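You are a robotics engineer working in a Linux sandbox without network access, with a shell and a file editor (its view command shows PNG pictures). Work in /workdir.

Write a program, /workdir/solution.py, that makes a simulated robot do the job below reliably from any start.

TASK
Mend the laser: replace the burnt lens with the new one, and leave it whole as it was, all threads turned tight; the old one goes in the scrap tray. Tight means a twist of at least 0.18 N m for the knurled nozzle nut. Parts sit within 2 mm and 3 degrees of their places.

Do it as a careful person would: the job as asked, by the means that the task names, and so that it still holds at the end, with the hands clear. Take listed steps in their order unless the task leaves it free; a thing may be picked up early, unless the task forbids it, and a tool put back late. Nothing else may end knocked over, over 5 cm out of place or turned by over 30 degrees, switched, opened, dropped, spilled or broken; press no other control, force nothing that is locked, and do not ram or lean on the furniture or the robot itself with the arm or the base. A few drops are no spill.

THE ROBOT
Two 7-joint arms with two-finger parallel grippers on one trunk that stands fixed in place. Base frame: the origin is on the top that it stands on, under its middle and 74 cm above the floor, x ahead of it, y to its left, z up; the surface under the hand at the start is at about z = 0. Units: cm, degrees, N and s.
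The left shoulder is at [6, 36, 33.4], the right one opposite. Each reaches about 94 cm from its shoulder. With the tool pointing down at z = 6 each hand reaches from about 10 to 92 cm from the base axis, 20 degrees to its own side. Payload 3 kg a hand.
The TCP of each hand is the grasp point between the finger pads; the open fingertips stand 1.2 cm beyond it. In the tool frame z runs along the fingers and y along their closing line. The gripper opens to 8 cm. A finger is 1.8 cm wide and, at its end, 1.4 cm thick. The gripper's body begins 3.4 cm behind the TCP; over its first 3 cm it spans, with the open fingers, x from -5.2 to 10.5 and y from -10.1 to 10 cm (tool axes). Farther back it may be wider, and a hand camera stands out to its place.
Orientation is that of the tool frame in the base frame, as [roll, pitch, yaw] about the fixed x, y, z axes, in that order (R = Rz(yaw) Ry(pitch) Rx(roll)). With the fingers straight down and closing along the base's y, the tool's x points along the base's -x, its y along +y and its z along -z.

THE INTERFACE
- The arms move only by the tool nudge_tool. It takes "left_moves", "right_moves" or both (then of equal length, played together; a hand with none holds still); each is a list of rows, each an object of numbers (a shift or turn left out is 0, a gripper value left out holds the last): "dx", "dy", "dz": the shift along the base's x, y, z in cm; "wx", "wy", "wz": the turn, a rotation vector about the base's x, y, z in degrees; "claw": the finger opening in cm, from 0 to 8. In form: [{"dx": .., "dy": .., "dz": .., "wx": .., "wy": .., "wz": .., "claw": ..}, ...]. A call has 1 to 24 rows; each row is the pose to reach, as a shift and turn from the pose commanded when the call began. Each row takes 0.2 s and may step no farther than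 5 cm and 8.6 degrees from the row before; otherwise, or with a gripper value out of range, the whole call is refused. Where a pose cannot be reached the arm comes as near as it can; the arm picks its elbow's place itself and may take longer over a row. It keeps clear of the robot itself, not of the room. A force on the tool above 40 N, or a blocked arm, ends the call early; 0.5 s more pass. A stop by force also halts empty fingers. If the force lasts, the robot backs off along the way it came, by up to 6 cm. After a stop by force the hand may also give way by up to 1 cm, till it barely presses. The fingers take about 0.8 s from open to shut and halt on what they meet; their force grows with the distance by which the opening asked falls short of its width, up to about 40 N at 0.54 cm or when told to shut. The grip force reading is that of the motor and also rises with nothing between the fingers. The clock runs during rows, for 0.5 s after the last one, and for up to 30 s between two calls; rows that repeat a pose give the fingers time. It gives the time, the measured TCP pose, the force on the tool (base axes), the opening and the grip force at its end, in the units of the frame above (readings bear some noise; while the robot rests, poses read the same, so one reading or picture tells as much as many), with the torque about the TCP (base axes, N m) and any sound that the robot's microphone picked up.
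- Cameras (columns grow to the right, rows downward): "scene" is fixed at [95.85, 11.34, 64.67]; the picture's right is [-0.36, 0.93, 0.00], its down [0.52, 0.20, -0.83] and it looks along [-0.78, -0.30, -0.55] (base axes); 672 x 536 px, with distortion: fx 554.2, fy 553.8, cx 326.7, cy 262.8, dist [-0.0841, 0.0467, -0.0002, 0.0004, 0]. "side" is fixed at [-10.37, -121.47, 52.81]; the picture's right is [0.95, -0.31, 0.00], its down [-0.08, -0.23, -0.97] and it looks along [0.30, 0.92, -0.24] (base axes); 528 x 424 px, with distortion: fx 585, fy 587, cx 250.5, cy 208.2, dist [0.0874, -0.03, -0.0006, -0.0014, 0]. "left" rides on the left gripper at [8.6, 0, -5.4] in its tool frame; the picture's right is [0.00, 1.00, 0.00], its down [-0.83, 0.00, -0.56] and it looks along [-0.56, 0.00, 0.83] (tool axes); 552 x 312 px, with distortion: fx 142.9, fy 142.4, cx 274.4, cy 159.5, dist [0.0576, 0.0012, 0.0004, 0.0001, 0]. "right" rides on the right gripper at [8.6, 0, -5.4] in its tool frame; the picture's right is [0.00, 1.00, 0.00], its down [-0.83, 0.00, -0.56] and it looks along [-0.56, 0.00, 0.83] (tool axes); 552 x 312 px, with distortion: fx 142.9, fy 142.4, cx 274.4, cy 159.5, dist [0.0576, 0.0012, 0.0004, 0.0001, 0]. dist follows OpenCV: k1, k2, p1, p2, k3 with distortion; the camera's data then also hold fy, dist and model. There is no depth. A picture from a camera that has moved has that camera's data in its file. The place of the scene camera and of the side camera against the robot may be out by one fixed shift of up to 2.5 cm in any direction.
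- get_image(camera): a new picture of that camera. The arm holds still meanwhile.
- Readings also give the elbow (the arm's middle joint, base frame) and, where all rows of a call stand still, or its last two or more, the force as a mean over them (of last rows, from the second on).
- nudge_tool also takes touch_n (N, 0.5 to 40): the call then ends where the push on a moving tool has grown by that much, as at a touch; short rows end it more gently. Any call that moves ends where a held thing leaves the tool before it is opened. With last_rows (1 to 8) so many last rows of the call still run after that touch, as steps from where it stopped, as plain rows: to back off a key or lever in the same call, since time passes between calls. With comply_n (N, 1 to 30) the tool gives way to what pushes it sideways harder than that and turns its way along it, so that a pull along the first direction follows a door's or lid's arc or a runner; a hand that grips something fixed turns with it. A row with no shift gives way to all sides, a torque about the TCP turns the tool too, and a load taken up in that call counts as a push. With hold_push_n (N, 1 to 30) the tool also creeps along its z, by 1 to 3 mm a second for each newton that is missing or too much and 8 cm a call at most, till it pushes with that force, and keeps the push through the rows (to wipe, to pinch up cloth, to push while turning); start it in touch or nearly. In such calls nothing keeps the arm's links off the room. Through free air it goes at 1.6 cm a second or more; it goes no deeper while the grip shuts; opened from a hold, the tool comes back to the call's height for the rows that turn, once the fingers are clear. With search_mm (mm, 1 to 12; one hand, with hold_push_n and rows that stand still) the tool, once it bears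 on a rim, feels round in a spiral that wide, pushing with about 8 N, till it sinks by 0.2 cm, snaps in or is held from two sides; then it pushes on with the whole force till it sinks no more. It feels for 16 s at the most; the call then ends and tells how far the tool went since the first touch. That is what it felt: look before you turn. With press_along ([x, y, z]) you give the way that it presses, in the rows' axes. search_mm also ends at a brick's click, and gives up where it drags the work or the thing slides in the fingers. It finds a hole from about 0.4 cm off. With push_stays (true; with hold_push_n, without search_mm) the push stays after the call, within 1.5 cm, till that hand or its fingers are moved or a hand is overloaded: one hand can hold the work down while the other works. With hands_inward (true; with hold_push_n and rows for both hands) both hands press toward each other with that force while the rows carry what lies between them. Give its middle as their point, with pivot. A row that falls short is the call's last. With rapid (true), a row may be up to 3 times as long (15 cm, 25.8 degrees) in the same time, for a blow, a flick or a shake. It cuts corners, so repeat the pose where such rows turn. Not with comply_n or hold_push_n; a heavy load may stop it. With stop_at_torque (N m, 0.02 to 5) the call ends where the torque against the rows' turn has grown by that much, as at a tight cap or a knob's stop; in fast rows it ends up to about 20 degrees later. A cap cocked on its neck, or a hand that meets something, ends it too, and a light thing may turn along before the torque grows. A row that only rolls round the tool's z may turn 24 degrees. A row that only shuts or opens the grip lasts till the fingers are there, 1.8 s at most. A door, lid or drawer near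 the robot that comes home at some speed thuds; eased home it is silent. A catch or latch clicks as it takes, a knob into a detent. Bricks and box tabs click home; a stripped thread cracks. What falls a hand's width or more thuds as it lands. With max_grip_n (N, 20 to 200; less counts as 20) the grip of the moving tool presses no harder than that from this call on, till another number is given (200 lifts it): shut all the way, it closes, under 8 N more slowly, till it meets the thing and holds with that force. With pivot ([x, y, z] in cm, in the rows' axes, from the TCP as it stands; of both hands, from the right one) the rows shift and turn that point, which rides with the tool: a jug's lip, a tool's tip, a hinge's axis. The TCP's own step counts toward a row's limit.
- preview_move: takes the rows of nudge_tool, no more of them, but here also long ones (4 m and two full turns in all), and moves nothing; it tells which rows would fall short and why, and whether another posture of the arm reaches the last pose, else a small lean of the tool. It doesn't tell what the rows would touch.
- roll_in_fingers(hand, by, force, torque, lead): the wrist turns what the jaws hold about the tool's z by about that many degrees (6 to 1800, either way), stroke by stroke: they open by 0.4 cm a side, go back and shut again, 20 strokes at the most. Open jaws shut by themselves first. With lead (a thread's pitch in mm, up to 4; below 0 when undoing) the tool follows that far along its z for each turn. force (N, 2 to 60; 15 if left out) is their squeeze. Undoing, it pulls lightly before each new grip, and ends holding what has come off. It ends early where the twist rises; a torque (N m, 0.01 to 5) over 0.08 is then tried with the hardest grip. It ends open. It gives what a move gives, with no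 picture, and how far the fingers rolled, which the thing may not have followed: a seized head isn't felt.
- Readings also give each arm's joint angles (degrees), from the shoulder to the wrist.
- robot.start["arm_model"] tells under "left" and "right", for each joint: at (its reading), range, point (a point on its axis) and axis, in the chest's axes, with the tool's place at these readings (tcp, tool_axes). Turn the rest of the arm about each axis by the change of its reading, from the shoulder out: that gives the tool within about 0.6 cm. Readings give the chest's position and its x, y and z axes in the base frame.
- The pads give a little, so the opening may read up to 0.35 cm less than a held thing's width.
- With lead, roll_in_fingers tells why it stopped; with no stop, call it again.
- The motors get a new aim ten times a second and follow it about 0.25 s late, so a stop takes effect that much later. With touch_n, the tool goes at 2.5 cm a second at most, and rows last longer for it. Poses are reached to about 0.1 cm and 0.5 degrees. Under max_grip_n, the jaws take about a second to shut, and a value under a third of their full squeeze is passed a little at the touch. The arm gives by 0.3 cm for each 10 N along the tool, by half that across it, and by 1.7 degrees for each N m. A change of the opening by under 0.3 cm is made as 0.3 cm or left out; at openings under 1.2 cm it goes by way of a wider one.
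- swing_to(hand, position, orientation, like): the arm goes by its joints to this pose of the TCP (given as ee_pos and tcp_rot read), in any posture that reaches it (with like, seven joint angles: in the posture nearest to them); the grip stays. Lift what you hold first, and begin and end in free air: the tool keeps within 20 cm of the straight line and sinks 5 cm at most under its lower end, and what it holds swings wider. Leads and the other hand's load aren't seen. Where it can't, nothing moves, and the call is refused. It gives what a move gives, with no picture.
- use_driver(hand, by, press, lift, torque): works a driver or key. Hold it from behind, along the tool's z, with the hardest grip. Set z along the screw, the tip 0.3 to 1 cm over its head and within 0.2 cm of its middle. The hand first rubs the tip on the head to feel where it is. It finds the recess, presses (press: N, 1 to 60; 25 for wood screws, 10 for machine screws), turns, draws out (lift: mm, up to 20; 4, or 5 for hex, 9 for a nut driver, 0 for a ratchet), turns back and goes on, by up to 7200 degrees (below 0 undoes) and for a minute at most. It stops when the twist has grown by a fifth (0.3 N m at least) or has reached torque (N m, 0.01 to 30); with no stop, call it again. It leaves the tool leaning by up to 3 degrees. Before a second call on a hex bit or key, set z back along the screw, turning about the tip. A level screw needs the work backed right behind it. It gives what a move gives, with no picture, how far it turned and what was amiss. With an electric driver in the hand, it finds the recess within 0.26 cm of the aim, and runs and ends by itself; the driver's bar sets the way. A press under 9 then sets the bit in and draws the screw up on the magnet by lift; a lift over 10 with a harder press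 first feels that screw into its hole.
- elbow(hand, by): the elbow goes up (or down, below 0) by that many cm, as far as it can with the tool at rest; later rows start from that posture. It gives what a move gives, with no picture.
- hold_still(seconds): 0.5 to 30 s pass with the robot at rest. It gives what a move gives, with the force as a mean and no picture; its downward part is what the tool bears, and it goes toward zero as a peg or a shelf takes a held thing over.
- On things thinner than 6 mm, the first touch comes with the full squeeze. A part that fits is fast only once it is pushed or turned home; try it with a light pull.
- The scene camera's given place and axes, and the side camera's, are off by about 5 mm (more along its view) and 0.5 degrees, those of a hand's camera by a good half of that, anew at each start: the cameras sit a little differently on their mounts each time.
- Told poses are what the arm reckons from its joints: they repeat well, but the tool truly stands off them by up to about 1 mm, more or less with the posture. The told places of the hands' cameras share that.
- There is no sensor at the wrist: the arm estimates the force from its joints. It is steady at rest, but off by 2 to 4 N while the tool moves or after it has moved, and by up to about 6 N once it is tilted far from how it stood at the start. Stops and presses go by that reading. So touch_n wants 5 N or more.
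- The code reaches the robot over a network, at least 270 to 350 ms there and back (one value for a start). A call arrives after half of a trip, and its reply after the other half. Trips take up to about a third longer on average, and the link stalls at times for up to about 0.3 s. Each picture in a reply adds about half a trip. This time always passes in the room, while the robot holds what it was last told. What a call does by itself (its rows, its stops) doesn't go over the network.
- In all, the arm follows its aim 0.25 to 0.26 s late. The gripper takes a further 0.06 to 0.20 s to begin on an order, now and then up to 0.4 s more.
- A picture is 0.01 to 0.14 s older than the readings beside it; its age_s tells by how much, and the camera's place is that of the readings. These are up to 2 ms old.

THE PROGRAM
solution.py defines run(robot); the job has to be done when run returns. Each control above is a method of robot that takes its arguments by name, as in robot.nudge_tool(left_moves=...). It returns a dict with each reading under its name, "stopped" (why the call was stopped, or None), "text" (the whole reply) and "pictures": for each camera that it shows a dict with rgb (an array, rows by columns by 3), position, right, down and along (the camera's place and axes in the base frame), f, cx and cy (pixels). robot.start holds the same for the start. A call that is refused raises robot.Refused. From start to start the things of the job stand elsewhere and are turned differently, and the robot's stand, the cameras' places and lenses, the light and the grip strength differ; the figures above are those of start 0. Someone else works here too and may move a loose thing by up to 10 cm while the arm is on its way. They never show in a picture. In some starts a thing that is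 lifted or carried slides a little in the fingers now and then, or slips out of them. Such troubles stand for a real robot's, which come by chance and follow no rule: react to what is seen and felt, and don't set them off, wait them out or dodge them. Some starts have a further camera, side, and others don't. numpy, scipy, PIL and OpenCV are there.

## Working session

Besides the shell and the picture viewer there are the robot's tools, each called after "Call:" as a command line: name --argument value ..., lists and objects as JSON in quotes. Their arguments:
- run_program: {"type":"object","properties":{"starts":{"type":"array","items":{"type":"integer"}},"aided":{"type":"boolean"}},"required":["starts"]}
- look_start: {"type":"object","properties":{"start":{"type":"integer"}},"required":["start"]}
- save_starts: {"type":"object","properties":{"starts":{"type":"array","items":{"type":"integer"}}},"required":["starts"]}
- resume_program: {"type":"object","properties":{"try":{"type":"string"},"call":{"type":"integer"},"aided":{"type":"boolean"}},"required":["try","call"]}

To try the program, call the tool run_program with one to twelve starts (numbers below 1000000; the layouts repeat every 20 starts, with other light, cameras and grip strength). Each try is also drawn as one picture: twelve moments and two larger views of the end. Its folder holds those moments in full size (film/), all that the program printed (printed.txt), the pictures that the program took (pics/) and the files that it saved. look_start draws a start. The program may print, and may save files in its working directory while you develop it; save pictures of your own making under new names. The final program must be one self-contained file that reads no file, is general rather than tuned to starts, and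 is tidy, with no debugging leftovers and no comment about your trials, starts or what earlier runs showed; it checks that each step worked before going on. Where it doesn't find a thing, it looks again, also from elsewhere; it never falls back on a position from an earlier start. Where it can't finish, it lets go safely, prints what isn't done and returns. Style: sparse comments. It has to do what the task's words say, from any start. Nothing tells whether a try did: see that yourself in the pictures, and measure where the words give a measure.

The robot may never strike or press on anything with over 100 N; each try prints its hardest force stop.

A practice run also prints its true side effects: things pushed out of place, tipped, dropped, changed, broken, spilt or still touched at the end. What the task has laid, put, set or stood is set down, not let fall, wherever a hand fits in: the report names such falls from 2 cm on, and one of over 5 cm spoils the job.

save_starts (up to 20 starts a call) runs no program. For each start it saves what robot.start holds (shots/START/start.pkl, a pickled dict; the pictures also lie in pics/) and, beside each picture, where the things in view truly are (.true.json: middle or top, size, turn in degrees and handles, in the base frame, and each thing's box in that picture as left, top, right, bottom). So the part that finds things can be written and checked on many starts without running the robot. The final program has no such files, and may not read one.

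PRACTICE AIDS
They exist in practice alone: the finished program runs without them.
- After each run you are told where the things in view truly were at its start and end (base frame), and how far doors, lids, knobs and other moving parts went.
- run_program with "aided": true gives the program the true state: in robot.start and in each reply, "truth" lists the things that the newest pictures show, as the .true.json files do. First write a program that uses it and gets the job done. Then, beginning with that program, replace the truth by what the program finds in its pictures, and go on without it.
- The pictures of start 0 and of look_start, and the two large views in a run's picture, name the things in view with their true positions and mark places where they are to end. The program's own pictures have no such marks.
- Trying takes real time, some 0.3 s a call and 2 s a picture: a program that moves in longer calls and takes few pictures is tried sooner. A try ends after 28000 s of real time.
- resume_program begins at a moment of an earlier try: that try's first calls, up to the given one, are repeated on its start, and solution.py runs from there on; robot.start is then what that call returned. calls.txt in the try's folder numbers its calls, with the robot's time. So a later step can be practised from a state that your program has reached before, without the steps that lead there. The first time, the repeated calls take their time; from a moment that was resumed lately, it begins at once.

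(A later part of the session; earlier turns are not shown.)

```bash
cd /workdir && sed -n 1,420p src/f_job.py
```

```text
# ---------------------------------------------------------------- the job

class Part:
    """A loose thing. place is its pose in the head; pose is where it was last known to be."""

    def __init__(self, name, kind, place=None, entry=0.0):
        self.name, self.kind, self.place, self.entry = name, kind, place, entry
        self.pose = None
        self.fitted = self.astray = False
        self.grips_tried, self.setbacks = [], 0
        self.idle_twist = 0.0

    def waist(self):
        return apply(self.pose, (0, 0, self.kind.waist))

    def stands(self):
        return tilt_of(self.pose) < 0.5 and abs(self.pose[2, 3]) < 0.05


class Job:
    def __init__(self, robot):
        readings = dict(robot.start)
        self.robot = robot
        self.arms = [Arm(robot, side, readings) for side in ("left", "right")]
        self.main, self.arm = self.arms
        self.room = Room()
        self.head = None
        self.nuts = [Part("nozzle nut", NUT, place, STUD_TOP - NUT_Z) for place in NUT_PLACES]
        self.plate = Part("gas nozzle", PLATE, PLATE_PLACE, STUD_TOP - PLATE_Z)
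        self.ring = Part("pressure ring", RING, pose((0, 0, RING_Z)), 0.6)
        self.burnt = Part("burnt lens", BURNT, pose((0, 0, LENS_Z)), 0.6)
        self.lens = Part("new lens", LENS, pose((0, 0, LENS_Z)), 0.6)
        self.tray = Part("scrap tray", TRAY)
        self.parts = self.nuts + [self.plate, self.ring, self.burnt, self.lens, self.tray]

    def steps(self):
        """The job as (words, action, part); an action tells whether it is finished."""
        return ([("find the laser head, the new lens and the scrap tray", self.survey, self.lens)]
                + [(f"take off the {part.name}", self.remove, part)
                   for part in self.nuts + [self.plate, self.ring]]
                + [("put the burnt lens in the scrap tray", self.scrap, self.burnt)]
                + [(f"fit the {part.name}", self.refit, part)
                   for part in [self.lens, self.ring, self.plate] + self.nuts[::-1]]
                + [("check the nuts", self.finish, self.nuts[1])])

    def persist(self, action, part):
        mishaps, upset = [], False
        for _ in range(16):
            try:
                if upset:
                    self.recover(part)
                upset = False
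                if action(part):
                    return
            except Mishap as mishap:
                mishaps.append(str(mishap))
                if mishaps.count(str(mishap)) == 5:
                    raise GiveUp(mishap) from None
                print(f"Trying again: {mishap}.")
                upset = True
        raise GiveUp(f"the {part.name} could not be handled")

    # ---- getting about

    def other(self, arm):
        return self.arms[arm is self.arms[0]]

    def use(self, arm):
        """Make arm the working one, with the other out of its way."""
        if arm is not self.arm:
            self.withdraw()
            self.arm = arm

    def withdraw(self):
        rest = Arm.REST[self.arm.side]
        self.map_room()
        self.travel(tool_pose(rest, self.arm.bearing(rest)))

    def look(self):
        view = self.arm.look()
        self.room.note(view)
        return view

    def obstacles(self, but=None):
        parts = [p for p in self.parts if p.pose is not None and p is not but]
        return [(BODY, self.head)] + [(p.kind, p.pose) for p in parts]

    def map_room(self, but=None):
        if self.head is not None:
            known = but is not None and but.pose is not None
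            self.room.build(self.obstacles(but), [(but.kind, but.pose)] if known else [])

    def hand_points(self, opening):
        arm = self.arm
        load = [apply(arm.held, skin(arm.part.kind.solids, 0.6))] if arm.part else []
        return np.vstack([skin(fingers(opening), 0.8), HAND_SKIN] + load)

    def route(self, goal):
        """Waypoints of the lowest clear way to goal: up, across, down."""
        start = self.arm.tool
        points = self.hand_points(self.arm.opening)

        def room(poses, wary):
            return min(self.room.clearance(apply(T, points), wary) for T in poses)

        margin = np.clip(room([start, goal], False) - 0.1, 0.9, 1.6)
        wary_margin = np.clip(room([start, goal], True) - 0.1, -1.0, margin)
        for height in np.arange(min(start[2, 3], goal[2, 3], 33), 33.5):
            up, over = (self.arm.lifted(T, max(height - T[2, 3], 0)) for T in (start, goal))
            across = [up] + self.arm.line(over, 1.5, up)
            if room(across, False) >= margin and room(across, True) >= wary_margin:
                break
        return [up] * bool(height > start[2, 3]) + [over] + [goal] * bool(height > goal[2, 3])

    def travel(self, goal, detours=2):
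        try:
            for T in self.route(goal):
                self.arm.fly(T)
        except Hemmed:
            if not detours or not self.sidestep():
                raise
            self.travel(goal, detours - 1)

    def sidestep(self):
        """Shift the hand to where the arm has more room; False if there is no such place."""
        arm, points = self.arm, self.hand_points(self.arm.opening)
        for T in sorted((pose(shift) @ arm.tool for shift in circle(8, 0, 8)), key=self.awkwardness):
            room = min(self.room.clearance(apply(between, points)) for between in arm.line(T, 1.5))
            if room > 0.8 and arm.can_follow([T, raised(T, 4)]):
                arm.fly(T)
                return True
        return False

    def handiest(self, point, yaws):
        return max((tool_pose(point, yaw) for yaw in yaws), key=lambda T: self.arm.wrist_turn(T)[1])

    def awkwardness(self, T):
        """How near a pose brings the arm to its limits, the other arm or the middle post."""
        arm = self.arm
        flange, spare = apply(T, (0, 0, -25)), arm.wrist_turn(T)[1]
        if spare < 12 or arm.radius(flange) > 82:
            return np.inf
        (wrist, bend), span = arm.wrist_at(T), arm.span(T)
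        # Bent backward, the wrist flips over.
        if bend < -8 or span < 20:
            return np.inf
        if tilt_of(T) < 165 and self.room.clearance(apply(wrist, WRIST_SKIN)) < 0.2:
            return np.inf
        return (0.6 * max(25 - self.other(arm).radius(flange), 0)
                + 0.4 * max(17 - min(norm(flange[:2]), norm(wrist[:2, 3])), 0)
                + 0.02 * max(45 - spare, 0) + 0.15 * max(4 - bend, 0) + 0.5 * max(25 - span, 0))

    def first_reachable(self, options, hover, retreat=0):
        """The cheapest of (cost, tool pose, ...) that the arm can get to from above and rise from."""
        tried = []
        for cost, T, *rest in sorted(options, key=lambda option: option[0]):
            if cost == np.inf or len(tried) == 70:
                break
            if not any(alike(T, other) for other in tried) and not self.arm.was_blocked_near(T):
                tried.append(T)
                if self.arm.can_follow(self.route(raised(T, hover)) + [T, raised(T, retreat)]):
                    return T, *rest
        return None

    # ---- finding things

    def overviews(self, around=None):
        """Pairs of opposite pictures, first over a point and then over the whole bench."""
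        arm = self.arm
        places = [(32, 0, 40), (24, -14, 32), (34, 18, 32), (40, -26, 34), (18, 4, 32), (54, 30, 34),
                  (56, -38, 34)]
        if around is not None:
            places.insert(0, (around[0], min(around[1], 36), 31))
        for place in places:
            place = arm.within_reach(np.array(place, float))
            goal = tool_pose(place, arm.bearing(place) + 45 * arm.wrist_sign)
            if arm.can_follow(self.route(goal)):
                self.travel(goal)
                first = self.look()
                arm.swivel(-180 * arm.wrist_sign)
                yield [first, self.look()]

    def close_views(self, part, point):
        """Three pictures from round a point, taken as near as the hand can turn there."""
        arm = self.arm
        self.map_room(part)
        hand = self.hand_points(arm.opening)[::2]
        sweep = np.vstack([apply(tool_pose((0, 0, 0), yaw), hand) for yaw in range(0, 360, 30)])
        shifts = np.vstack([np.zeros((1, 3)), circle(5, 0, 8), circle(10, 0, 8)])
        options = []
        for shift in shifts:
            for height in np.arange(7, 30, 1.5):
                place = arm.within_reach(point + shift + (0, 0, height))
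                if self.room.clearance(place + sweep, wary=True) >= 1.3:
                    goal = tool_pose(place, arm.bearing(place) + 75 * arm.wrist_sign)
                    options.append((height + norm((place - point)[:2]) + 6 * self.awkwardness(goal), goal))
                    break
        for _, goal in sorted(options, key=lambda option: option[0])[:8]:
            turned = [goal @ pose(turn=(0, 0, k * 120 * arm.wrist_sign)) for k in (1, 2)]
            if arm.can_follow(self.route(goal) + turned):
                self.travel(goal)
                views = [self.look()]
                for _ in turned:
                    arm.swivel(-120 * arm.wrist_sign)
                    views.append(self.look())
                return views
        return []

    def may_rest(self, part, waists):
        """Nothing comes to lie inside a thing, or under another part."""
        things = self.obstacles(part)
        overhead = [distance_to(things[1:], waists + (0, 0, dz)) for dz in (1.5, 2.5, 3.5)]
        return (distance_to(things, waists) > 0.2) & (np.min(overhead, 0) > 0.4)

    def resting_places(self, part):
        """Where the waist of a loose part may be: on the table, in the tray or on the head."""
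        self.map_room(part)
        table = grid(np.arange(-8, 62, 0.5), np.arange(-70, Room.LEFT_LIMIT - 3, 0.5), part.kind.waist)
        above = apply(self.head, grid(np.arange(-9, 13, 0.5), np.arange(-11, 11.1, 0.5), np.arange(2, 15)))
        above = above[distance_to(self.obstacles(part), above) < part.kind.waist + 1.8]
        centres = np.r_[table[~self.room.deep_in_mound(table) & (norm(table, axis=1) > 7)], above]
        centres = centres[self.may_rest(part, centres)]
        for twin in self.nuts if part.kind is NUT else []:
            if twin is not part:
                centres = centres[norm(centres - twin.waist(), axis=1) > 2.3]
        return centres

    def examine(self, part, point, far_views=()):
        """Set the part's pose if a close look shows it near a point."""
        views = self.close_views(part, point) or far_views
        centres = self.resting_places(part)
        centres = centres[norm((centres - point)[:, :2], axis=1) < 5]
        for centre in islice(patches(views, part.kind, centres), 2):
            T, support = fit_lying(views, part.kind, centre, self.obstacles(part))
            if support > 0.53 and self.may_rest(part, apply(T, (0, 0, part.kind.waist))):
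                if tilt_of(T) < 4 and abs(T[2, 3]) < 0.25:
                    T = upright(T[:3, 3] * (1, 1, 0), yaw_of(T))
                if not part.kind.round and T[:3, 1] @ part.pose[:3, 1] < 0:
                    T = T @ upright((0, 0, 0), 180)
                part.pose, part.fitted = T, False
                return True
        return False

    def seek(self, part, view_sets):
        examined = []
        for views in view_sets:
            centres = self.resting_places(part)
            points = list(islice(patches(views, part.kind, centres[self.arm.radius(centres) < 78]), 4))
            if part.pose is not None:
                points.sort(key=lambda point: max(norm((point - part.waist())[:2]), 15))
            for point in points:
                if all(norm(point - other) > 2 for other in examined):
                    examined.append(point)
                    if self.examine(part, point, views):
                        return True
        return False

    def hunt(self, part, view_sets=()):
        """Find a loose part with the working hand's camera, or else with the other's."""
        arm, around = self.arm, None if part.pose is None else part.waist()
        if not self.seek(part, chain(view_sets, self.overviews(around))):
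            self.use(self.other(arm))
            if not self.seek(part, self.overviews(around)):
                raise GiveUp(f"the {part.name} is nowhere to be seen")
            self.use(arm)

    def follow(self, part):
        """Correct the pose of an upright part from one picture; False if it is not there."""
        view, kind = self.look(), part.kind
        slack = ON_TABLE[:5] + (1e-3 if kind.round else 5,)
        fits = [fit([view], [(kind, np.eye(4))], pose(shift) @ part.pose, slack, self.obstacles(part))
                for shift in np.r_[np.zeros((1, 3)), circle(0.5, 0, 4)]]
        T, support = max(fits, key=lambda found: found.support)
        if support < 0.55 or norm((T - part.pose)[:3, 3]) > 1.0:
            return False
        part.pose = T
        return True

    def find_tray(self, views):
        T, score = search(views, TRAY, (30, 0), 48)
        if score > 0.6:
            self.tray.pose = T
        return score > 0.6

    def hunt_tray(self):
        around = None if self.tray.pose is None else self.tray.pose[:3, 3]
        if not any(self.find_tray(views) for views in self.overviews(around)):
            raise GiveUp("the scrap tray is nowhere to be seen")

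    def survey(self, lens):
        self.use(self.main)
        for views in self.overviews():
            head, score = search(views, HEAD, (30, 0), 48)
            if score > 0.65:
                break
        else:
            raise GiveUp("the laser head is nowhere to be seen")
        self.head = fit(views, WHOLE_HEAD, head, reaches=(3, 2, 1.5)).pose
        self.note_fitted(self.parts[:5])
        self.main, helper = sorted(self.arms, key=lambda arm: abs(arm.radius(self.head[:3, 3]) - 50))
        self.use(helper)
        self.calibrate(self.close_views(None, apply(self.head, (0, 0, 8))))
        self.use(self.main)
        views += self.measure_head()
        if not self.find_tray(views):
            self.hunt_tray()
        self.hunt(lens, [views])
        return True

    def note_fitted(self, parts):
        for part in parts:
            part.pose, part.fitted = self.head @ part.place, True

    def calibrate(self, views):
        """Opposite views of the head give the camera's mounting error and the head's pose, or None."""
        if views:
            head, support = fit(views, WHOLE_HEAD, self.head, calibrate=True,
                                reaches=(10, 8, 6, 5, 4, 3, 3, 2, 1.5, 1.5))
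            if support > 0.68:
                return head
        self.arm.camera.error = np.zeros(6)
        return None

    def measure_head(self):
        arm = self.arm
        self.map_room()
        middle = self.handiest(apply(self.head, (0, 0, 19)), yaw_of(self.head) + np.array([-90, 90]))
        self.travel(middle @ pose(turn=(0, 0, 89)))
        views = [self.look()]
        for _ in range(2):
            arm.swivel(89)
            views.append(self.look())
        head = self.calibrate(views)
        if head is None:
            raise Mishap("the laser head does not look as expected")
        self.head = head
        self.note_fitted(self.parts[:5])
        arm.open(NUT_OPENING)
        close_up = tool_pose(apply(self.nuts[0].pose, (0, 0, 3.6)), yaw_of(arm.tool))
        arm.move(raised(close_up, 19 - close_up[2, 3]))
        arm.move(close_up, 2.0)
        views.append(arm.look())
        arm.roll(-178)
        views.append(arm.look())
        self.head = fit(views, WHOLE_HEAD, self.head, calibrate=True, reaches=(3, 2, 1.5, 1.5)).pose
        self.note_fitted(self.parts[:5])
        return views[:3]

    def measure_grip(self, part):
        """Update how the part sits in the fingers: most likely it has only slid down, if at all."""
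        arm = self.arm
        view = arm.look()
        spin = 1e-3 if part.kind.round else 5
        slid, moved = (fit([view], [(part.kind, arm.held)], view.tool, slack, reaches=(7, 5, 3, 2, 1.5, 1.5))
                       for slack in ((1e-3, 0.15, 0.6, 1e-3, 1e-3, spin), (0.6, 0.15, 0.6, 0.3, 12, spin)))
        T, support = moved if slid.support < min(0.6, moved.support - 0.15) else slid
        if support < 0.45:
            raise Mishap(f"the {part.name} is not where it should be in the fingers")
        arm.held = inv(view.tool) @ T @ arm.held

    def is_seated(self, part, view, least_support=0.45):
        place = self.head @ part.place
        slack = (0.3, 0.3, 0.3, 3, 3, 1e-3 if part.kind.round else 3)
        T, support = fit([view], [(part.kind, np.eye(4))], place, slack, self.obstacles(part),
                         reaches=(4, 3, 2, 1.5))
        error = inv(place) @ T
        in_place = norm(error[:2, 3]) < 0.45 and abs(error[2, 3]) < 0.28 and tilt_of(error) < 3.5
        return in_place and support > least_support

    # ---- taking things

    def take(self, part, arm):
        """Take a part from wherever it is; False if the other arm had to bring it within reach."""
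        if part.fitted:
            self.use(arm)
            self.take_out(part)
            return True
        helper = self.other(arm)
        takers = (helper, arm) if helper.radius(part.waist()) < 19 else (arm, helper)
        # Where one arm has failed to right a toppled part, the other gets a turn.
        for taker in takers[::-1] if part.setbacks % 2 else takers:
            self.use(taker)
            if self.pick_up(part):
                if taker is helper:
                    self.park(part, self.arms)
                return taker is arm
        raise GiveUp(f"there is no clear way to the {part.name}")

    def remove(self, part):
        return part.stands() or self.take(part, self.main) and self.park(part)

    def refit(self, part):
        return self.take(part, self.main) and self.install(part)

    def recover(self, part):
        arm = self.arm
        if arm.holding():
            arm.slide(raised(arm.tool, 3), 0.5, touch_n=15)
            self.park(part)
            return
        if arm.part:
            part.pose, part.astray = upright(arm.tool[:3, 3] * (1, 1, 0), yaw_of(arm.tool @ arm.held)), True
        elif part.pose is not None and norm(part.waist() - arm.tool[:3, 3]) < 9:
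            part.astray = True
        arm.open(max(arm.opening, part.kind.width + 0.65))
        arm.slide(backed(arm.tool, 4), 1.0, touch_n=15)
        if part.astray:
            self.find_again(part)
            part.astray = False

    def find_again(self, part):
        arm, seat = self.arm, self.head @ part.place
        if norm((seat - arm.tool)[:2, 3]) < 2 and self.is_seated(part, self.look(), 0.7):
            self.note_fitted([part])
            return
        self.hunt(part)
        error = inv(seat) @ part.pose
        threaded = part.kind is NUT and error[2, 3] < THREAD_DEPTH + 0.3
        if norm(error[:2, 3]) < 0.3 and tilt_of(error) < 6 and (threaded or abs(error[2, 3]) < 0.3):
            self.note_fitted([part])
```

```bash
cd /workdir && sed -n 420,810p src/f_job.py; cat src/z_debug.py; cat dev.py ed.py
```

```text
            self.note_fitted([part])

    def grip(self, part, least_width):
        arm = self.arm
        arm.close()
        if not least_width < arm.opening < part.kind.width + 0.25:
            raise Mishap(f"the fingers missed the {part.name}")
        self.note_held(part)

    def note_held(self, part):
        arm, kind = self.arm, part.kind
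        arm.part, arm.held, arm.width = part, inv(arm.tool) @ part.pose, arm.opening
        if kind.round and arm.holds_squarely():
            waist = apply(arm.held, (0, 0, kind.waist)) * (1, 0, 1)
            arm.held = pose(waist, (0, 180 - righting_lean(arm.held), 0)) @ pose((0, 0, -kind.waist))

    def head_grip(self, part):
        """The tool's pose at a fitted part: across the head, clear of the studs, for lens and ring."""
        across = 0 if part.kind in (NUT, PLATE) else 90
        point = apply(self.head @ part.place, (0, 0, part.kind.grip_z))
        if part.kind is NUT:
            point[2] = ABOVE_NOZZLE
        return self.handiest(point, yaw_of(self.head) + across + np.array([0, 180]))

    def descend_onto(self, goal):
        arm = self.arm
        arm.move(backed(goal, 0.5), 0.5, touch_n=8)
        arm.move(goal, 0.15, touch_n=6)
        arm.settle(goal, 0.08)

    def approach_fitted(self, part):
        goal = self.head_grip(part)
        self.map_room()
        self.arm.spread(NUT_OPENING if part.kind is NUT else part.kind.width + 1.2)
        self.travel(raised(goal, part.pose[2, 3] + part.kind.height + 3.2 - goal[2, 3]))
        self.descend_onto(goal)

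    def take_out(self, part):
        arm = self.arm
        self.approach_fitted(part)
        if part.kind is NUT:
            self.unscrew(part)
        else:
            self.grip(part, part.kind.width - 0.35)
        part.fitted = False
        arm.move(raised(arm.tool, part.entry + (0.3 if part.kind is NUT else 1.8)), 0.4, touch_n=15)

    def unscrew(self, nut):
        arm = self.arm
        for rise in np.arange(1, 20) * PITCH * arm.STROKE / 360:
            arm.regrip(1, ABOVE_NOZZLE)
            arm.stroke(arm.STROKE)
            if rise > 0.9 * THREAD_DEPTH:
                nut.pose = raised(self.head @ nut.place, THREAD_DEPTH)
                self.note_held(nut)
                if arm.pulls_free(1.0):
                    return
        raise GiveUp("a nut does not come off")

    def grips(self, part):
        """Ways to take a loose part, as (cost, tool pose, width); the cheapest set it upright."""
        kind, axis, waist = part.kind, part.pose[:3, 2], part.waist()
        body = apply(part.pose, skin(kind.solids, 0.5))
        habit = yaw_of(self.head) + 90 if kind.round else yaw_of(part.pose)
        for lean in (0, -12, MIN_LEAN, 12, 25, 40, 55):
            for yaw in np.arange(0, 360, 10) + (habit if tilt_of(part.pose) < 5 else yaw_of(part.pose)):
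                T = tool_pose(waist, yaw, lean)
                width, needed = kind.width, righting_lean(inv(T) @ part.pose)
                left_over = abs(needed - np.clip(needed, MIN_LEAN, 60))
                cost = 3 * (abs(needed) > 5) + 0.08 * left_over + 4 * (left_over > 103)
                skew, depth = abs(T[:3, 1] @ axis), (kind.grip_z - kind.waist) * abs(T[:3, 2] @ axis)
                if skew > 0.25 and kind.round:
                    width, cost = 2 * abs((body - waist) @ T[:3, 1]).max(), 14
                elif skew > 0.9:
                    # A plate that stands on edge is pinched by its upper edge.
                    T[:3, 3] = body[body[:, 2] > body[:, 2].max() - 0.4].mean(0)
                    width, cost, depth = 1.8, 14, 0.25
                elif skew > 0.25:
                    continue
                cost += 0.01 * abs(lean) + 0.002 * abs(wrap(2 * (yaw - habit))) + 2 * skew
                T = T @ pose((0, 0, -depth))
                lift = max(0.2 - apply(T, self.hand_points(width))[:, 2].min(), 0)
                for shallower in (0, 0.5) if waist[2] > 2.8 or depth + lift < 0.6 else (0,):
                    grip = raised(T, lift) @ pose((0, 0, -shallower))
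                    hand = PALM + HAND_CAMERA + ([] if kind.round else fingers(width + 0.6))
                    passing = np.vstack([apply(inv(backed(grip, dz)), body) for dz in range(6)])
                    if min(solid.distance(passing).min() for solid in hand) > 0.15:
                        yield cost + 2 * shallower, grip, width

    def plan_pick(self, part):
        """A clear, reachable grip and the opening for it, or None."""
        self.map_room(part)
        options = []
        for cost, T, width in self.grips(part):
            cost += self.awkwardness(T) + 4 * sum(alike(T, other) for other in part.grips_tried)
            if cost == np.inf:
                continue
            if part is self.plate and part.stands():
                cost += 3 * (self.arm.wrist_turn(self.head @ part.place @ inv(part.pose) @ T)[1] < 30)
            way = [backed(T, dz) for dz in (0, 1.5, 3, 5, 8)] + [raised(T, 3)]
            palm = min(self.room.clearance(apply(on_way, HAND_SKIN)) for on_way in way)
            for opening in (width + 1.5, width + 0.6) if palm > 0.25 else ():
                points = skin(fingers(opening), 0.6)
                tips = min(self.room.clearance(apply(on_way, points)) for on_way in way)
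                if tips > 0.1:
                    options.append((cost - min(palm, 2.5) - 1.5 * min(tips, 1) - opening + width, T, opening))
        return self.first_reachable(options, 4)

    def pick_up(self, part):
        arm, kind = self.arm, part.kind
        for looked_again in (False, True):
            plan = self.plan_pick(part)
            if plan is None:
                return False
            goal, opening = plan
            part.grips_tried.append(goal)
            expected = part.pose
            top = apply(expected, skin(kind.solids))[:, 2].max()
            arm.spread(opening)
            self.travel(backed(goal, top + 2.8 - goal[2, 3]))
            if not part.stands() or self.follow(part) or looked_again:
                break
            self.hunt(part)
        self.descend_onto(part.pose @ inv(expected) @ goal)
        self.grip(part, kind.width - 0.35 if part.stands() else 0.5)
        part.grips_tried.clear()
        arm.move(raised(arm.tool, 3), 0.5, touch_n=15)
        return True

    # ---- putting things down

    def setting_pose(self, lean):
        """The tool's pose that sets its load down at the origin, and how far the load then falls."""
        arm = self.arm
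        T = tool_pose((0, 0, 0), 0, lean)
        load = apply(T @ arm.held, skin(arm.part.kind.solids, 0.5))[:, 2].min()
        lowest = min(apply(T, self.hand_points(arm.opening))[:, 2].min(), load)
        waist = apply(T @ arm.held, (0, 0, arm.part.kind.waist))
        return pose((-waist[0], -waist[1], -lowest)) @ T, load - lowest

    def plan_spot(self, part, arms, lean):
        """A tool pose that sets the held part on bare table, where arms can take it again."""
        arm, steep = self.arm, lean > 45
        setting = self.setting_pose(lean)[0]
        spots = grid(np.arange(10, 58, 2), np.arange(-44, 45, 2), 0)
        spots = spots[self.room.clearance(spots[:, None] + circle(1.5, 0.5, 8)) > 2]
        here = arm.tool[:3, 3] * (1, 1, 0)
        over_head = (distance_to([(BODY, self.head)], np.linspace(here, spots, 20)) < 1).mean(0)
        cost = norm(spots - here, axis=1) * (1 + 2 * over_head) + 3 * np.maximum(19 - norm(spots, axis=1), 0)
        for a in arms:
            cost += 6 * np.maximum((40 if steep else 35) - a.radius(spots), 0)
            cost += 6 * np.maximum(a.radius(spots) - 68, 0)
            cost += 3 * np.maximum(28 - self.other(a).radius(spots), 0)
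        for thing in (self.lens, self.tray):
            if thing is not part and not thing.fitted:
                apart = norm(spots - thing.pose[:3, 3], axis=1)
                cost += 3 * np.maximum((15 if part is self.plate else 10) - apart, 0)
        axis = (setting @ arm.held)[:3, 2]
        topples, next_grip = axis[2] < 0.8, tool_pose((0, 0, part.kind.grip_z), 0)
        if topples:
            next_grip = tool_pose((0, 0, 1.9), np.degrees(np.arctan2(-axis[1], -axis[0])), MIN_LEAN)
        points = np.r_[apply(setting, self.hand_points(part.kind.width + 1.5))[::2],
                       apply(next_grip, self.hand_points(8))[::3]]
        options = []
        for yaw in yaw_of(arm.tool) + np.arange(-180, 180, 20):
            inward = abs(wrap(yaw - np.array([arm.bearing(spot) for spot in spots])))
            some = np.nonzero((inward < 60) | (not steep))[0]
            some = some if steep else some[np.argsort(cost[some])[:150]]
            room = self.room.clearance(spots[some, None] + apply(upright((0, 0, 0), yaw), points), wary=True)
            for i, clear in zip(some[room > 1.0], room[room > 1.0]):
                spot = upright(spots[i], yaw)
                T = spot @ setting
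                turn = 0.3 * inward[i] if steep else 0.08 * abs(arm.wrist_turn(T)[0])
                awkward = self.awkwardness(T) + (min(self.awkwardness(spot @ next_grip), 5) if topples else 0)
                options.append((cost[i] - 6 * min(clear, 2.8) + turn + 6 * awkward, T))
        return self.first_reachable(options, 3, 12)

    def set_down(self, part, goal, opening):
        arm = self.arm
        arm.move(raised(goal, 1.5), 0.5, touch_n=8)
        if arm.lower(goal, beyond=0.6) > 1.3:
            raise Mishap(f"something is under the {part.name}")
        part.pose = arm.tool @ arm.held
        arm.open(opening)
        arm.move(raised(arm.tool, max(part.kind.height - part.kind.grip_z + 2.5, 4.5)), 1.5)

    def park(self, part, arms=None):
        """Set the held part on the table, leaning to right it; tells whether it then stands."""
        arm, former_tilt = self.arm, tilt_of(part.pose)
        self.map_room(part)
        lean = present = righting_lean(inv(arm.tool))
        if arm.holds_squarely():
            lean = np.clip(righting_lean(arm.held), MIN_LEAN, 66)
            while lean > 45 and self.setting_pose(lean)[1] > 0.9:
                lean -= 2
        plan = (self.plan_spot(part, arms or [arm], lean) or self.plan_spot(part, [arm], min(lean, 44))
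                or self.plan_spot(part, [arm], present))
        if plan is None:
            raise GiveUp(f"there is no room to set the {part.name} down")
        level = tilt_of(plan[0] @ arm.held) < 3 and arm.holds_squarely()
        self.travel(raised(plan[0], 3))
        self.set_down(part, plan[0], part.kind.width + 1.5)
        if level:
            part.pose = upright(part.pose[:3, 3] * (1, 1, 0), yaw_of(part.pose))
        if not (level and self.follow(part) or self.examine(part, part.waist())):
            self.hunt(part)
        tilt = tilt_of(part.pose)
        part.setbacks = 0 if tilt < 10 else part.setbacks + (tilt > former_tilt - 20)
        return tilt < 10

    def scrap(self, part):
        carrier = min(self.arms, key=lambda arm: abs(arm.radius(self.tray.pose[:3, 3]) - 58))
        if part.fitted and carrier.radius(self.head[:3, 3]) < 32:
            self.take(part, self.main)
            self.park(part, self.arms)
            return False
        self.use(carrier)
        self.hunt_tray()
        return self.take(part, carrier) and self.discard(part)

    def plan_discard(self):
        arm = self.arm
        self.map_room(self.burnt)
        points = self.hand_points(BURNT.width + 0.7)
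        options = []
        for lean in (0, 12, -12):
            for yaw in yaw_of(self.tray.pose) + np.arange(0, 360, 15):
                for shift in grid((-1.5, 0, 1.5), (-1.5, 0, 1.5), TRAY_FLOOR):
                    T = upright(apply(self.tray.pose, shift), yaw) @ pose(turn=(0, lean, 0)) @ inv(arm.held)
                    T = raised(T, 2.6 * np.sin(np.radians(abs(lean))))
                    room = self.room.clearance(apply(raised(T, 1.2), points))
                    if room > 0.4:
                        turn = abs(arm.wrist_turn(T)[0])
                        options.append((0.15 * abs(lean) + 0.6 * self.awkwardness(T) - 2 * room
                                        + 0.2 * norm(shift) + 0.003 * turn, T))
        plan = self.first_reachable(options, 4)
        if plan is None:
            raise Mishap("there is no clear way into the scrap tray")
        return plan[0]

    def discard(self, part):
        arm, tray = self.arm, self.tray
        if tilt_of(arm.held) < 155 or not arm.holds_squarely():
            self.park(part)
            return False
        for _ in range(4):
            goal, expected = self.plan_discard(), tray.pose
            self.travel(raised(goal, 4))
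            if not self.find_tray([self.look()]):
                self.park(part)
                self.hunt_tray()
                return False
            if norm((tray.pose - expected)[:3, 3]) < 1.0:
                break
        else:
            raise Mishap("the scrap tray keeps being elsewhere")
        self.set_down(part, goal, part.kind.width + 0.7)
        part.pose = upright(np.r_[part.pose[:2, 3], TRAY_FLOOR])
        if not self.follow(part):
            self.hunt(part)
        x, y, z = apply(inv(tray.pose), part.waist())
        return abs(x) < 4 and abs(y) < 5 and z < 2

    # ---- rebuilding

    def install(self, part):
        arm = self.arm
        if not arm.holds_upright():
            self.park(part)
            return False
        place = self.head @ part.place
        if part.kind.round:
            place = upright(place[:3, 3], yaw_of(arm.tool if part.kind is NUT else self.head_grip(part)))
        if arm.wrist_turn(place @ inv(arm.held))[1] < 15:
            place = place @ upright((0, 0, 0), 180)
        rest = THREAD_DEPTH if part.kind is NUT else 0.0
        self.map_room(part)
        self.travel(raised(place @ inv(arm.held), part.entry + 1.8))
        if part.kind is NUT:
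            arm.roll(arm.wind_up_angle(-1))
            place = upright(place[:3, 3], yaw_of(arm.tool))
        for attempt in range(3):
            self.measure_grip(part)
            if not arm.holds_upright():
                self.park(part)
                return False
            goal = tool_pose((place @ inv(arm.held))[:3, 3], yaw_of(place @ inv(arm.held)))
            arm.settle(raised(goal, part.entry + 0.3))
            gap = arm.lower(raised(goal, rest))
            if gap > 0.22:
                gap = arm.feel_in(raised(goal, rest), 2 + attempt)
                gap = arm.lower(raised(arm.tool, -gap)) if gap > 0.22 else gap
            if gap <= 0.22:
                break
            arm.move(raised(goal, part.entry + 1.8), 0.5)
        else:
            raise Mishap(f"the {part.name} does not go into its place")
        if part.kind is NUT:
            self.screw_on(part)
        else:
            arm.open(part.kind.width + 1.0)
        self.note_fitted([part])
        arm.move(raised(arm.tool, part.kind.height - part.kind.grip_z + 3.2), 1.0)
        if part.kind is NUT:
            arm.roll(arm.wrist_turn(self.head_grip(part))[0])
        if not self.is_seated(part, self.look()):
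            raise Mishap(f"the {part.name} does not sit right")
        return True

    def screw_on(self, nut):
        arm = self.arm
        for _ in range(3):
            arm.nudge([{"dz": -0.1}])
            start = arm.tool
            arm.stroke(-arm.STROKE)
            if not arm.pulls_free(0.5):
                break
            arm.roll(arm.wind_up_angle(-1))
            arm.lower(start)
        else:
            raise Mishap("the nut's thread does not catch")
        arm.open(NUT_OPENING)
        self.note_fitted([nut])
        arm.settle(tool_pose(self.head_grip(nut)[:3, 3], yaw_of(arm.tool)), 0.06)
        idle = []
        for _ in range(int(360 * THREAD_DEPTH / PITCH / arm.STROKE) - 1):
            arm.regrip(-1, ABOVE_NOZZLE)
            idle.append(arm.twist())
            arm.stroke(-arm.STROKE, stop_at_torque=3 * TIGHT)
            idle.append(arm.twist())
        nut.idle_twist = np.median(idle)
        self.tighten(nut)

    def tighten(self, nut):
        """Turn on in short steps until the nut keeps withstanding the twist as the pads creep round it."""
        arm, withstood = self.arm, []
        for _ in range(5):
            arm.regrip(-1, ABOVE_NOZZLE)
            for _ in range(int(arm.STROKE / 20)):
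                arm.stroke(-20, step=11)
                withstood.append(arm.twist() - nut.idle_twist >= TIGHT)
                if sum(withstood[-7:]) >= 3:
                    arm.open(NUT_OPENING)
                    return
        raise GiveUp("a nut does not come tight")

    def finish(self, nut):
        """The first nut is tried again, since the second may have eased it."""
        if not nut.fitted:
            self.refit(nut)
            return False
        self.approach_fitted(nut)
        self.tighten(nut)
        self.arm.move(raised(self.arm.tool, 7), 1.5)
        self.arm.roll(self.arm.wrist_turn(self.head_grip(nut))[0])
        view = self.look()
        for part in self.nuts + [self.plate]:
            if not self.is_seated(part, view):
                raise GiveUp(f"the {part.name} does not sit right")
        return True

    def let_go(self):
        arm = self.arm
        if arm.holding():
            with suppress(Mishap, GiveUp):
                self.park(arm.part)
        still_held, arm.part = arm.holding(), None
        if still_held:
            arm.slide(raised(arm.tool, 1.3 - arm.tool[2, 3]), 0.5, touch_n=8)
        arm.open(min(arm.opening + 0.7, 8))
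        arm.slide(raised(arm.tool, 4), 2.0)
        with suppress(Mishap):
            self.withdraw()


def run(robot):
    job = Job(robot)
    steps = job.steps()
    try:
        while steps:
            job.persist(*steps[0][1:])
            del steps[0]
        print("The lens is replaced and the head is whole and tight.")
    except (GiveUp, robot.Refused) as trouble:
        print(f"Stopped: {trouble}. Not done: " + "; ".join(step[0] for step in steps))
    with suppress(robot.Refused):
        job.let_go()


# ======== development wrapper
import pickle, time, traceback, sys
np.set_printoptions(precision=2, suppress=True, linewidth=200)
LOG = open('log.txt', 'w'); CALLS = open('calls.pkl', 'wb'); STATE = {'n': 0, 'truth': None, 'clock': 0, 'k': 0}
def log(*a):
    print(f"[{STATE['clock']:.0f}|{STATE['k']}]", *a, file=LOG, flush=True)
def where():
    f = sys._getframe(2); out = []
    while f and len(out) < 3:
        if f.f_code.co_name not in ('nudge', 'slide', 'fly', 'call', '_call', 'g', '<lambda>'): out.append(f.f_code.co_name)
        f = f.f_back
    return '<'.join(out)
_c0 = Arm.call
def _call(self, name, **kw):
    w = where(); before = (self.tool, self.reading('joint angles'))
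    try: _c0(self, name, **kw)
    finally:
        pickle.dump((self.side, name, kw, before, self.tool, self.reading('joint angles'), self.reading('elbow'), self.stopped), CALLS); CALLS.flush()
        STATE['k'] += 1
        r = self.readings; STATE['clock'] = r['clock']; T = self.tool
        extra = [l for l in r['text'].split('\n') if not l.startswith(('left_', 'right_', 'left j', 'right j', 'chest', 'clock', 'stopped', 'head pan', 'stops so far'))]
        log('  ', self.side[0], w, T[:3, 3], 'yaw %.1f tilt %.1f' % (wrap(yaw_of(T)), 180 - tilt_of(T)), 'F', self.reading('contact_force'), 'Tz', self.reading('wrist_torque')[2], 'w', self.opening, 'g', self.reading('gripper_force'), 'q1,3,7', *[round(self.reading('joint angles')[i]) for i in (0, 2, 6)], 'el', np.round(self.reading('elbow')).astype(int), (self.stopped or '').split('; the commanded')[0][:110], extra or '')
Arm.call = _call
_cf = Arm.can_follow
def can_follow(self, w):
    ok = _cf(self, w); STATE['k'] += 1
    log('   preview', self.side[0], w[-1][:3, 3], 'yaw %.0f tilt %.0f' % (wrap(yaw_of(w[-1])), 180 - tilt_of(w[-1])), ok); return ok
Arm.can_follow = can_follow
def look(self):
    reply = self.robot.get_image(camera=self.side); STATE['k'] += 1
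    p = reply['pictures'][self.side]; STATE['n'] += 1; STATE['truth'] = reply.get('truth')
    pickle.dump(dict(picture=p, tool=self.tool, mount=self.camera.mount.copy(), side=self.side, parts=[(q.pose, q.fitted) for q in STATE['job'].parts], tag=STATE.get('tag'), opening=self.opening, error=self.camera.error, table=self.camera.table, held=self.held, truth=reply.get('truth'), part=self.part and self.part.name, where=where(), head=STATE['job'].head), open(f"v{STATE['n']:03d}.pkl", 'wb'))
    self.learn_bias(np.array(p['position']))
    T = camera_pose(p) @ inv(self.camera.mount)
    log('look', STATE['n'], where(), 'lag', T[:3, 3] - self.tool[:3, 3], *[f'true held {apply(inv(T), c)} tilt {ti}' for c, _, ti in (tru(self.part.name) if self.part else []) if norm(apply(inv(T), c)) < 4])
    return View(p, self.camera, self.opening)
Arm.look = look
def tru(name):
    key = {'nozzle nut': 'knurled nozzle nut', 'new lens': 'lens'}.get(name, name)
    return [(t['centre'], t['yaw'], t['tilt']) for t in (STATE['truth'] or []) if t['name'] == key and 'centre' in t] or ''
_fit = fit
def fit(views, pieces, start, *a, **k):
    f = _fit(views, pieces, start, *a, **k); d = inv(start) @ f.pose; w = where()
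    if not w.startswith(('attempt', '<listcomp><follow', 'follow')):
        log('   fit', w, 'at', (f.pose @ pieces[0][1])[:3, 3], 'd', d[:3, 3], turn_between(np.eye(4), d), 'support %.2f' % f.support, *(['cam', views[0].camera.error] if k.get('calibrate') else []))
    return f
_fl = fit_lying
def fit_lying(views, kind, centre, things):
    f = _fl(views, kind, centre, things); log('   lying', centre, '->', apply(f.pose, (0, 0, kind.height / 2)), 'tilt %.0f support %.2f' % (tilt_of(f.pose), f.support)); return f
_search = search
def search(*a, **k):
    T, s = _search(*a, **k); log('   search', T[:3, 3], 'yaw %.0f score %.2f' % (yaw_of(T), s)); return T, s
def spy(name):
    f = getattr(Job, name)
    def g(self, *a, **k):
        part = next((x for x in a if isinstance(x, Part)), None); nm = part.name if part else ''
        if name in ('take', 'recover', 'hunt', 'relay'): log('==', name, nm)
        t = time.process_time(); r = f(self, *a, **k)
        if name in ('measure_grip', 'follow', 'is_seated', 'examine'):
            log('->', name, nm, r, *(['held', self.arm.held[:3, 3], 'tilt %.1f' % (180 - tilt_of(self.arm.held))] if name == 'measure_grip' else [part.pose[:3, 3]] if part.pose is not None else []), tru(nm))
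        if name.startswith('plan'): log('->', name, nm, r is not None, 'cpu %.1f' % (time.process_time() - t))
        return r
    setattr(Job, name, g)
for n_ in ('take', 'recover', 'hunt', 'measure_grip', 'follow', 'examine', 'is_seated', 'plan_pick', 'plan_spot', 'plan_discard'): spy(n_)
_init = Job.__init__
def init(self, robot): _init(self, robot); STATE['job'] = self
Job.__init__ = init
_print = print
def print(*a, **k):
    if 'file' not in k: log('!!', *a)
    _print(*a, **k)
import sys,pickle,glob,time,json
src=''.join(open(f).read() for f in sorted(glob.glob('/workdir/src/[a-d]_*.py')))
exec(src)
np.set_printoptions(precision=3,suppress=True,linewidth=200)
MOUNT=np.eye(4); a_=np.arctan2(0.56,0.8285)
MOUNT[:3]=np.array([[0,1,0],[-np.cos(a_),0,-np.sin(a_)],[-np.sin(a_),0,np.cos(a_)],[8.6,0,-5.4]]).T
def mkview(run,name,cam,opening=8.0,side='left'):
    d=pickle.load(open(f'/workdir/runs/{run}/{name}.pkl','rb')); p=d['pictures'][side]
    T=np.eye(4); T[:3]=np.array([p[k] for k in ("right","down","along","position")]).T
    v=View(p,cam,T@inv(MOUNT),opening); v.truth=d.get('truth'); v.raw=p['rgb']; return v
def overlay(v,pieces,T,others=(),sc=4,pad=14,box=None):
    P,D=visible_outline(v,pieces,T,others); uv=v.project(apply(T,P))
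    lo=np.maximum(uv.min(0)-pad,0).astype(int); hi=np.minimum(uv.max(0)+pad,v.size).astype(int)
    if box is not None: lo,hi=np.array(box[:2]),np.array(box[2:])
    im=v.raw[lo[1]:hi[1],lo[0]:hi[0],::-1].copy()
    im[~v.open[lo[1]:hi[1],lo[0]:hi[0]],2]+=20
    im=cv2.resize(im,None,fx=sc,fy=sc,interpolation=cv2.INTER_CUBIC)
    for u in (uv-lo+0.5)*sc-0.5: cv2.circle(im,tuple(np.rint(u).astype(int)),1,(0,0,255),-1)
    return im
def tile(ims,cols,out='/workdir/v/m.png'):
    h=max(i.shape[0] for i in ims); w=max(i.shape[1] for i in ims)
    ims=[np.pad(i,((0,h-i.shape[0]),(0,w-i.shape[1]),(0,0))) for i in ims]
    while len(ims)%cols: ims.append(ims[0]*0)
    cv2.imwrite(out,np.vstack([np.hstack(ims[k:k+cols]) for k in range(0,len(ims),cols)]))
def lv(run,n,cam=None):
    d=pickle.load(open(f'/workdir/runs/{run}/v{n:03d}.pkl','rb'))
    if cam is None:
        cam=Camera(d.get('mount',MOUNT)); cam.error=np.array(d['error']); cam.table=d['table']
    v=View(d['picture'],cam,d['opening']); v.raw=d['picture']['rgb']; v.d=d; v.truth=d['truth']; return v
def show(vs,cols=2,sc=1.5,box=None):
    ims=[]
    for v in vs:
        im=v.raw[...,::-1]
        if box: im=im[box[1]:box[3],box[0]:box[2]]
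        ims.append(cv2.resize(np.ascontiguousarray(im),None,fx=sc,fy=sc,interpolation=cv2.INTER_CUBIC))
    tile(ims,cols)
import os
KINDS=[NUT,NUT,PLATE,RING,BURNT,LENS]; NAMES=['knurled nozzle nut']*2+['gas nozzle','pressure ring','burnt lens','lens']
def cases(pattern='016_start*'):
    out=[]
    for run in sorted(glob.glob('/workdir/runs/'+pattern)):
        run=os.path.basename(run); C={}
        for f in sorted(glob.glob(f'/workdir/runs/{run}/v*.pkl')):
            d=pickle.load(open(f,'rb'))
            if d.get('tag'):
                c=C.setdefault(d['tag'][0],dict(run=run,idx=d['tag'][0],drop=[],over=[],close=[]))
                c[d['tag'][1]].append(int(f[-7:-4])); c['head']=d['head']
                if d['tag'][1]=='close':
                    c['parts']=d['parts']; p=d['parts'][c['idx']][0][:3,3]+(0,0,KINDS[c['idx']].height/2)
                    ts=[t for t in d['truth'] if t['name']==NAMES[c['idx']]]
                    if ts and 'centre' not in c:
                        t=min(ts,key=lambda t:norm(t['centre']-p)); c['centre']=np.array(t['centre']); c['tilt']=t['tilt']
        out+=[c for c in C.values() if 'centre' in c]
    return out
def crop(v,p,r=3.8,size=150):
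    uv=v.project(p); h=int(np.clip(r*v.focal[0]/apply(inv(v.frame()),p)[2],8,80)); u=np.rint(uv).astype(int)
    im=np.pad(v.raw[...,::-1],((200,200),(200,200),(0,0)))[u[1]+200-h:u[1]+200+h,u[0]+200-h:u[0]+200+h]
    return cv2.resize(np.ascontiguousarray(im),(size,size),interpolation=cv2.INTER_CUBIC) if im.size else np.zeros((size,size,3),np.uint8)
def sub(f,a,b,c=1):
    f={'a':'src/a_head.py','b':'src/b_shapes.py','c':'src/c_vision.py','d':'src/d_room.py','e':'src/e_arm.py','f':'src/f_job.py','z':'src/z_debug.py'}.get(f,f)
    s=open(f).read(); assert s.count(a)>=1,(f,a)
    if c==1: assert s.count(a)==1,('many',f,a)
    open(f,'w').write(s.replace(a,b))
```

```bash
cd /workdir && grep -n "look \|lying\|examine" runs/033_start207/log.txt | cut -c1-200 | head -80
```

```text
7:[548|6] look 1 look<overviews<seek lag [-0.01  0.03  0.02]
9:[550|8] look 2 look<overviews<seek lag [ 0.03  0.01 -0.01]
13:[559|12] look 3 look<close_views<examine lag [0.02 0.03 0.  ]
15:[562|14] look 4 look<close_views<examine lag [ 0.02  0.01 -0.01]
19:[567|18] look 5 look<close_views<examine lag [-0.02 -0.01  0.03]
20:[567|18]    lying [18.17 -9.17  1.15] -> [18.23 -9.1   0.85] tilt 180 support 0.89
21:[567|18] -> examine pressure ring True [18.23 -9.1   1.7 ] [([18.1, -9.2, 0.9], 35.0, 180)]
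55:[622|49] look 6 look<close_views<examine lag [-0.02  0.03  0.01]
57:[624|51] look 7 look<close_views<examine lag [0.   0.05 0.02]
59:[627|53] look 8 look<close_views<examine lag [-0.01 -0.   -0.  ]
60:[627|53]    lying [17.33 24.83  1.15] -> [17.47 24.05  2.6 ] tilt 90 support 0.40
61:[627|53]    lying [13.75 26.25  1.15] -> [13.78 26.3   2.05] tilt 45 support 0.37
62:[627|53] -> examine pressure ring False [18.26 22.87  2.71] [([18.0, 23.5, 2.5], -170.0, 90)]
67:[640|57] look 9 look<overviews<seek lag [-0.01  0.03  0.06]
69:[642|59] look 10 look<overviews<seek lag [ 0.01 -0.01  0.  ]
75:[655|65] look 11 look<close_views<examine lag [-0.02  0.01  0.02]
77:[657|67] look 12 look<close_views<examine lag [-0.    0.02  0.01]
79:[660|69] look 13 look<close_views<examine lag [ 0.02  0.02 -0.  ]
80:[660|69]    lying [17.5  24.5   1.15] -> [18.02 24.09  2.6 ] tilt 90 support 0.51
81:[660|69]    lying [13.83 27.67  1.15] -> [14.29 27.06  2.05] tilt 45 support 0.35
82:[660|69] -> examine pressure ring False [18.26 22.87  2.71] [([18.0, 23.5, 2.5], -170.0, 90)]
88:[676|75] look 14 look<close_views<examine lag [-0.    0.    0.03]
90:[678|77] look 15 look<close_views<examine lag [0.01 0.02 0.03]
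92:[681|79] look 16 look<close_views<examine lag [-0.03 -0.02  0.03]
93:[681|79]    lying [17.33 24.83  1.15] -> [17.06 25.03  2.05] tilt 45 support 0.32
94:[681|79]    lying [19.38 21.38  1.15] -> [19.46 21.26  2.05] tilt 45 support 0.15
95:[681|79] -> examine pressure ring False [18.26 22.87  2.71] [([18.0, 23.5, 2.5], -170.0, 90)]
102:[698|86] look 17 look<close_views<examine lag [-0.01  0.    0.02]
104:[701|88] look 18 look<close_views<examine lag [ 0.02 -0.08  0.  ]
106:[703|90] look 19 look<close_views<examine lag [-0.01  0.01  0.  ]
107:[703|90]    lying [17.67 24.92  1.15] -> [18.27 25.    2.05] tilt 45 support 0.48
108:[703|90]    lying [15.88 29.38  1.15] -> [15.78 29.67  0.85] tilt 0 support 0.23
109:[703|90] -> examine pressure ring False [18.26 22.87  2.71] [([18.0, 23.5, 2.5], -170.0, 90)]
113:[715|94] look 20 look<overviews<seek lag [-0.    0.04  0.04]
115:[718|96] look 21 look<overviews<seek lag [ 0.02 -0.01  0.01]
120:[728|101] look 22 look<overviews<seek lag [-0.01  0.03  0.03]
122:[731|103] look 23 look<overviews<seek lag [ 0.   -0.02 -0.03]
126:[741|107] look 24 look<close_views<examine lag [-0.02  0.02  0.  ]
128:[744|109] look 25 look<close_views<examine lag [0.01 0.04 0.02]
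130:[746|111] look 26 look<close_views<examine lag [-0.   -0.04  0.01]
131:[746|111]    lying [17.4  24.7   1.15] -> [17.4  24.79  2.05] tilt 45 support 0.31
132:[746|111]    lying [13.29 26.21  1.15] -> [13.63 25.65  2.6 ] tilt 90 support 0.49
133:[746|111] -> examine pressure ring False [18.26 22.87  2.71] [([18.0, 23.5, 2.5], -170.0, 90)]
140:[764|118] look 27 look<close_views<examine lag [-0.02 -0.02  0.02]
142:[766|120] look 28 look<close_views<examine lag [-0.01  0.02  0.01]
144:[769|122] look 29 look<close_views<examine lag [-0.07 -0.   -0.03]
145:[769|122]    lying [18.17 25.    1.15] -> [18.32 24.21  1.64] tilt 25 support 0.56
146:[769|122] -> examine pressure ring True [18.57 24.46  0.87] [([18.0, 23.5, 2.5], -170.0, 90)]
173:[816|146] look 30 look<close_views<examine lag [0.   0.03 0.01]
175:[818|148] look 31 look<close_views<examine lag [0.   0.01 0.12]
177:[820|150] look 32 look<close_views<examine lag [0.03 0.   0.01]
178:[820|150]    lying [43.5  35.    1.15] -> [43.18 35.43  2.6 ] tilt 90 support 0.28
179:[820|150]    lying [41.75 39.25  1.15] -> [41.79 38.82  2.6 ] tilt 90 support 0.13
180:[820|150] -> examine pressure ring False [41.91 36.51  0.9 ] [([42.5, 35.8, 2.5], -110.0, 90)]
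186:[835|155] look 33 look<overviews<seek lag [-0.03  0.01  0.02]
188:[838|157] look 34 look<overviews<seek lag [-0.01 -0.    0.01]
192:[847|161] look 35 look<close_views<examine lag [-0.03  0.01  0.02]
194:[850|163] look 36 look<close_views<examine lag [0.01 0.05 0.04]
197:[854|166] look 37 look<close_views<examine lag [-0.01 -0.    0.02]
198:[854|166]    lying [43.38 35.25  1.15] -> [43.   35.44  2.6 ] tilt 90 support 0.23
199:[854|166]    lying [42.5  39.5   1.15] -> [42.97 39.12  2.6 ] tilt 90 support 0.18
200:[854|166] -> examine pressure ring False [41.91 36.51  0.9 ] [([42.5, 35.8, 2.5], -110.0, 90)]
204:[867|170] look 38 look<close_views<examine lag [-0.02  0.03 -0.04]
206:[869|172] look 39 look<close_views<examine lag [ 0.04 -0.    0.02]
208:[872|174] look 40 look<close_views<examine lag [ 0.02  0.01 -0.01]
209:[872|174]    lying [41.25 36.5   1.15] -> [41.36 36.56  2.05] tilt 45 support 0.26
210:[872|174]    lying [42.88 32.62  1.15] -> [42.9  32.98  2.05] tilt 45 support 0.17
211:[872|174] -> examine pressure ring False [41.91 36.51  0.9 ] [([42.5, 35.8, 2.5], -110.0, 90)]
218:[888|181] look 41 look<overviews<seek lag [-0.04  0.04 -0.01]
220:[891|183] look 42 look<overviews<seek lag [-0.01  0.02 -0.01]
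226:[905|189] look 43 look<close_views<examine lag [-0.01  0.04  0.02]
228:[907|191] look 44 look<close_views<examine lag [0.01 0.02 0.11]
231:[911|194] look 45 look<close_views<examine lag [ 0.01 -0.01 -0.  ]
232:[911|194]    lying [41.29 36.14  1.15] -> [42.3  36.06  2.6 ] tilt 90 support 0.37
233:[911|194]    lying [43.   32.7   1.15] -> [42.75 33.06  2.6 ] tilt 90 support 0.19
234:[911|194] -> examine pressure ring False [41.91 36.51  0.9 ] [([42.5, 35.8, 2.5], -110.0, 90)]
239:[927|199] look 46 look<close_views<examine lag [-0.05  0.   -0.01]
241:[930|201] look 47 look<close_views<examine lag [0.01 0.05 0.01]
244:[934|204] look 48 look<close_views<examine lag [ 0.    0.09 -0.01]
245:[934|204]    lying [42.   36.33  1.15] -> [42.6  35.95  2.6 ] tilt 90 support 0.63
```

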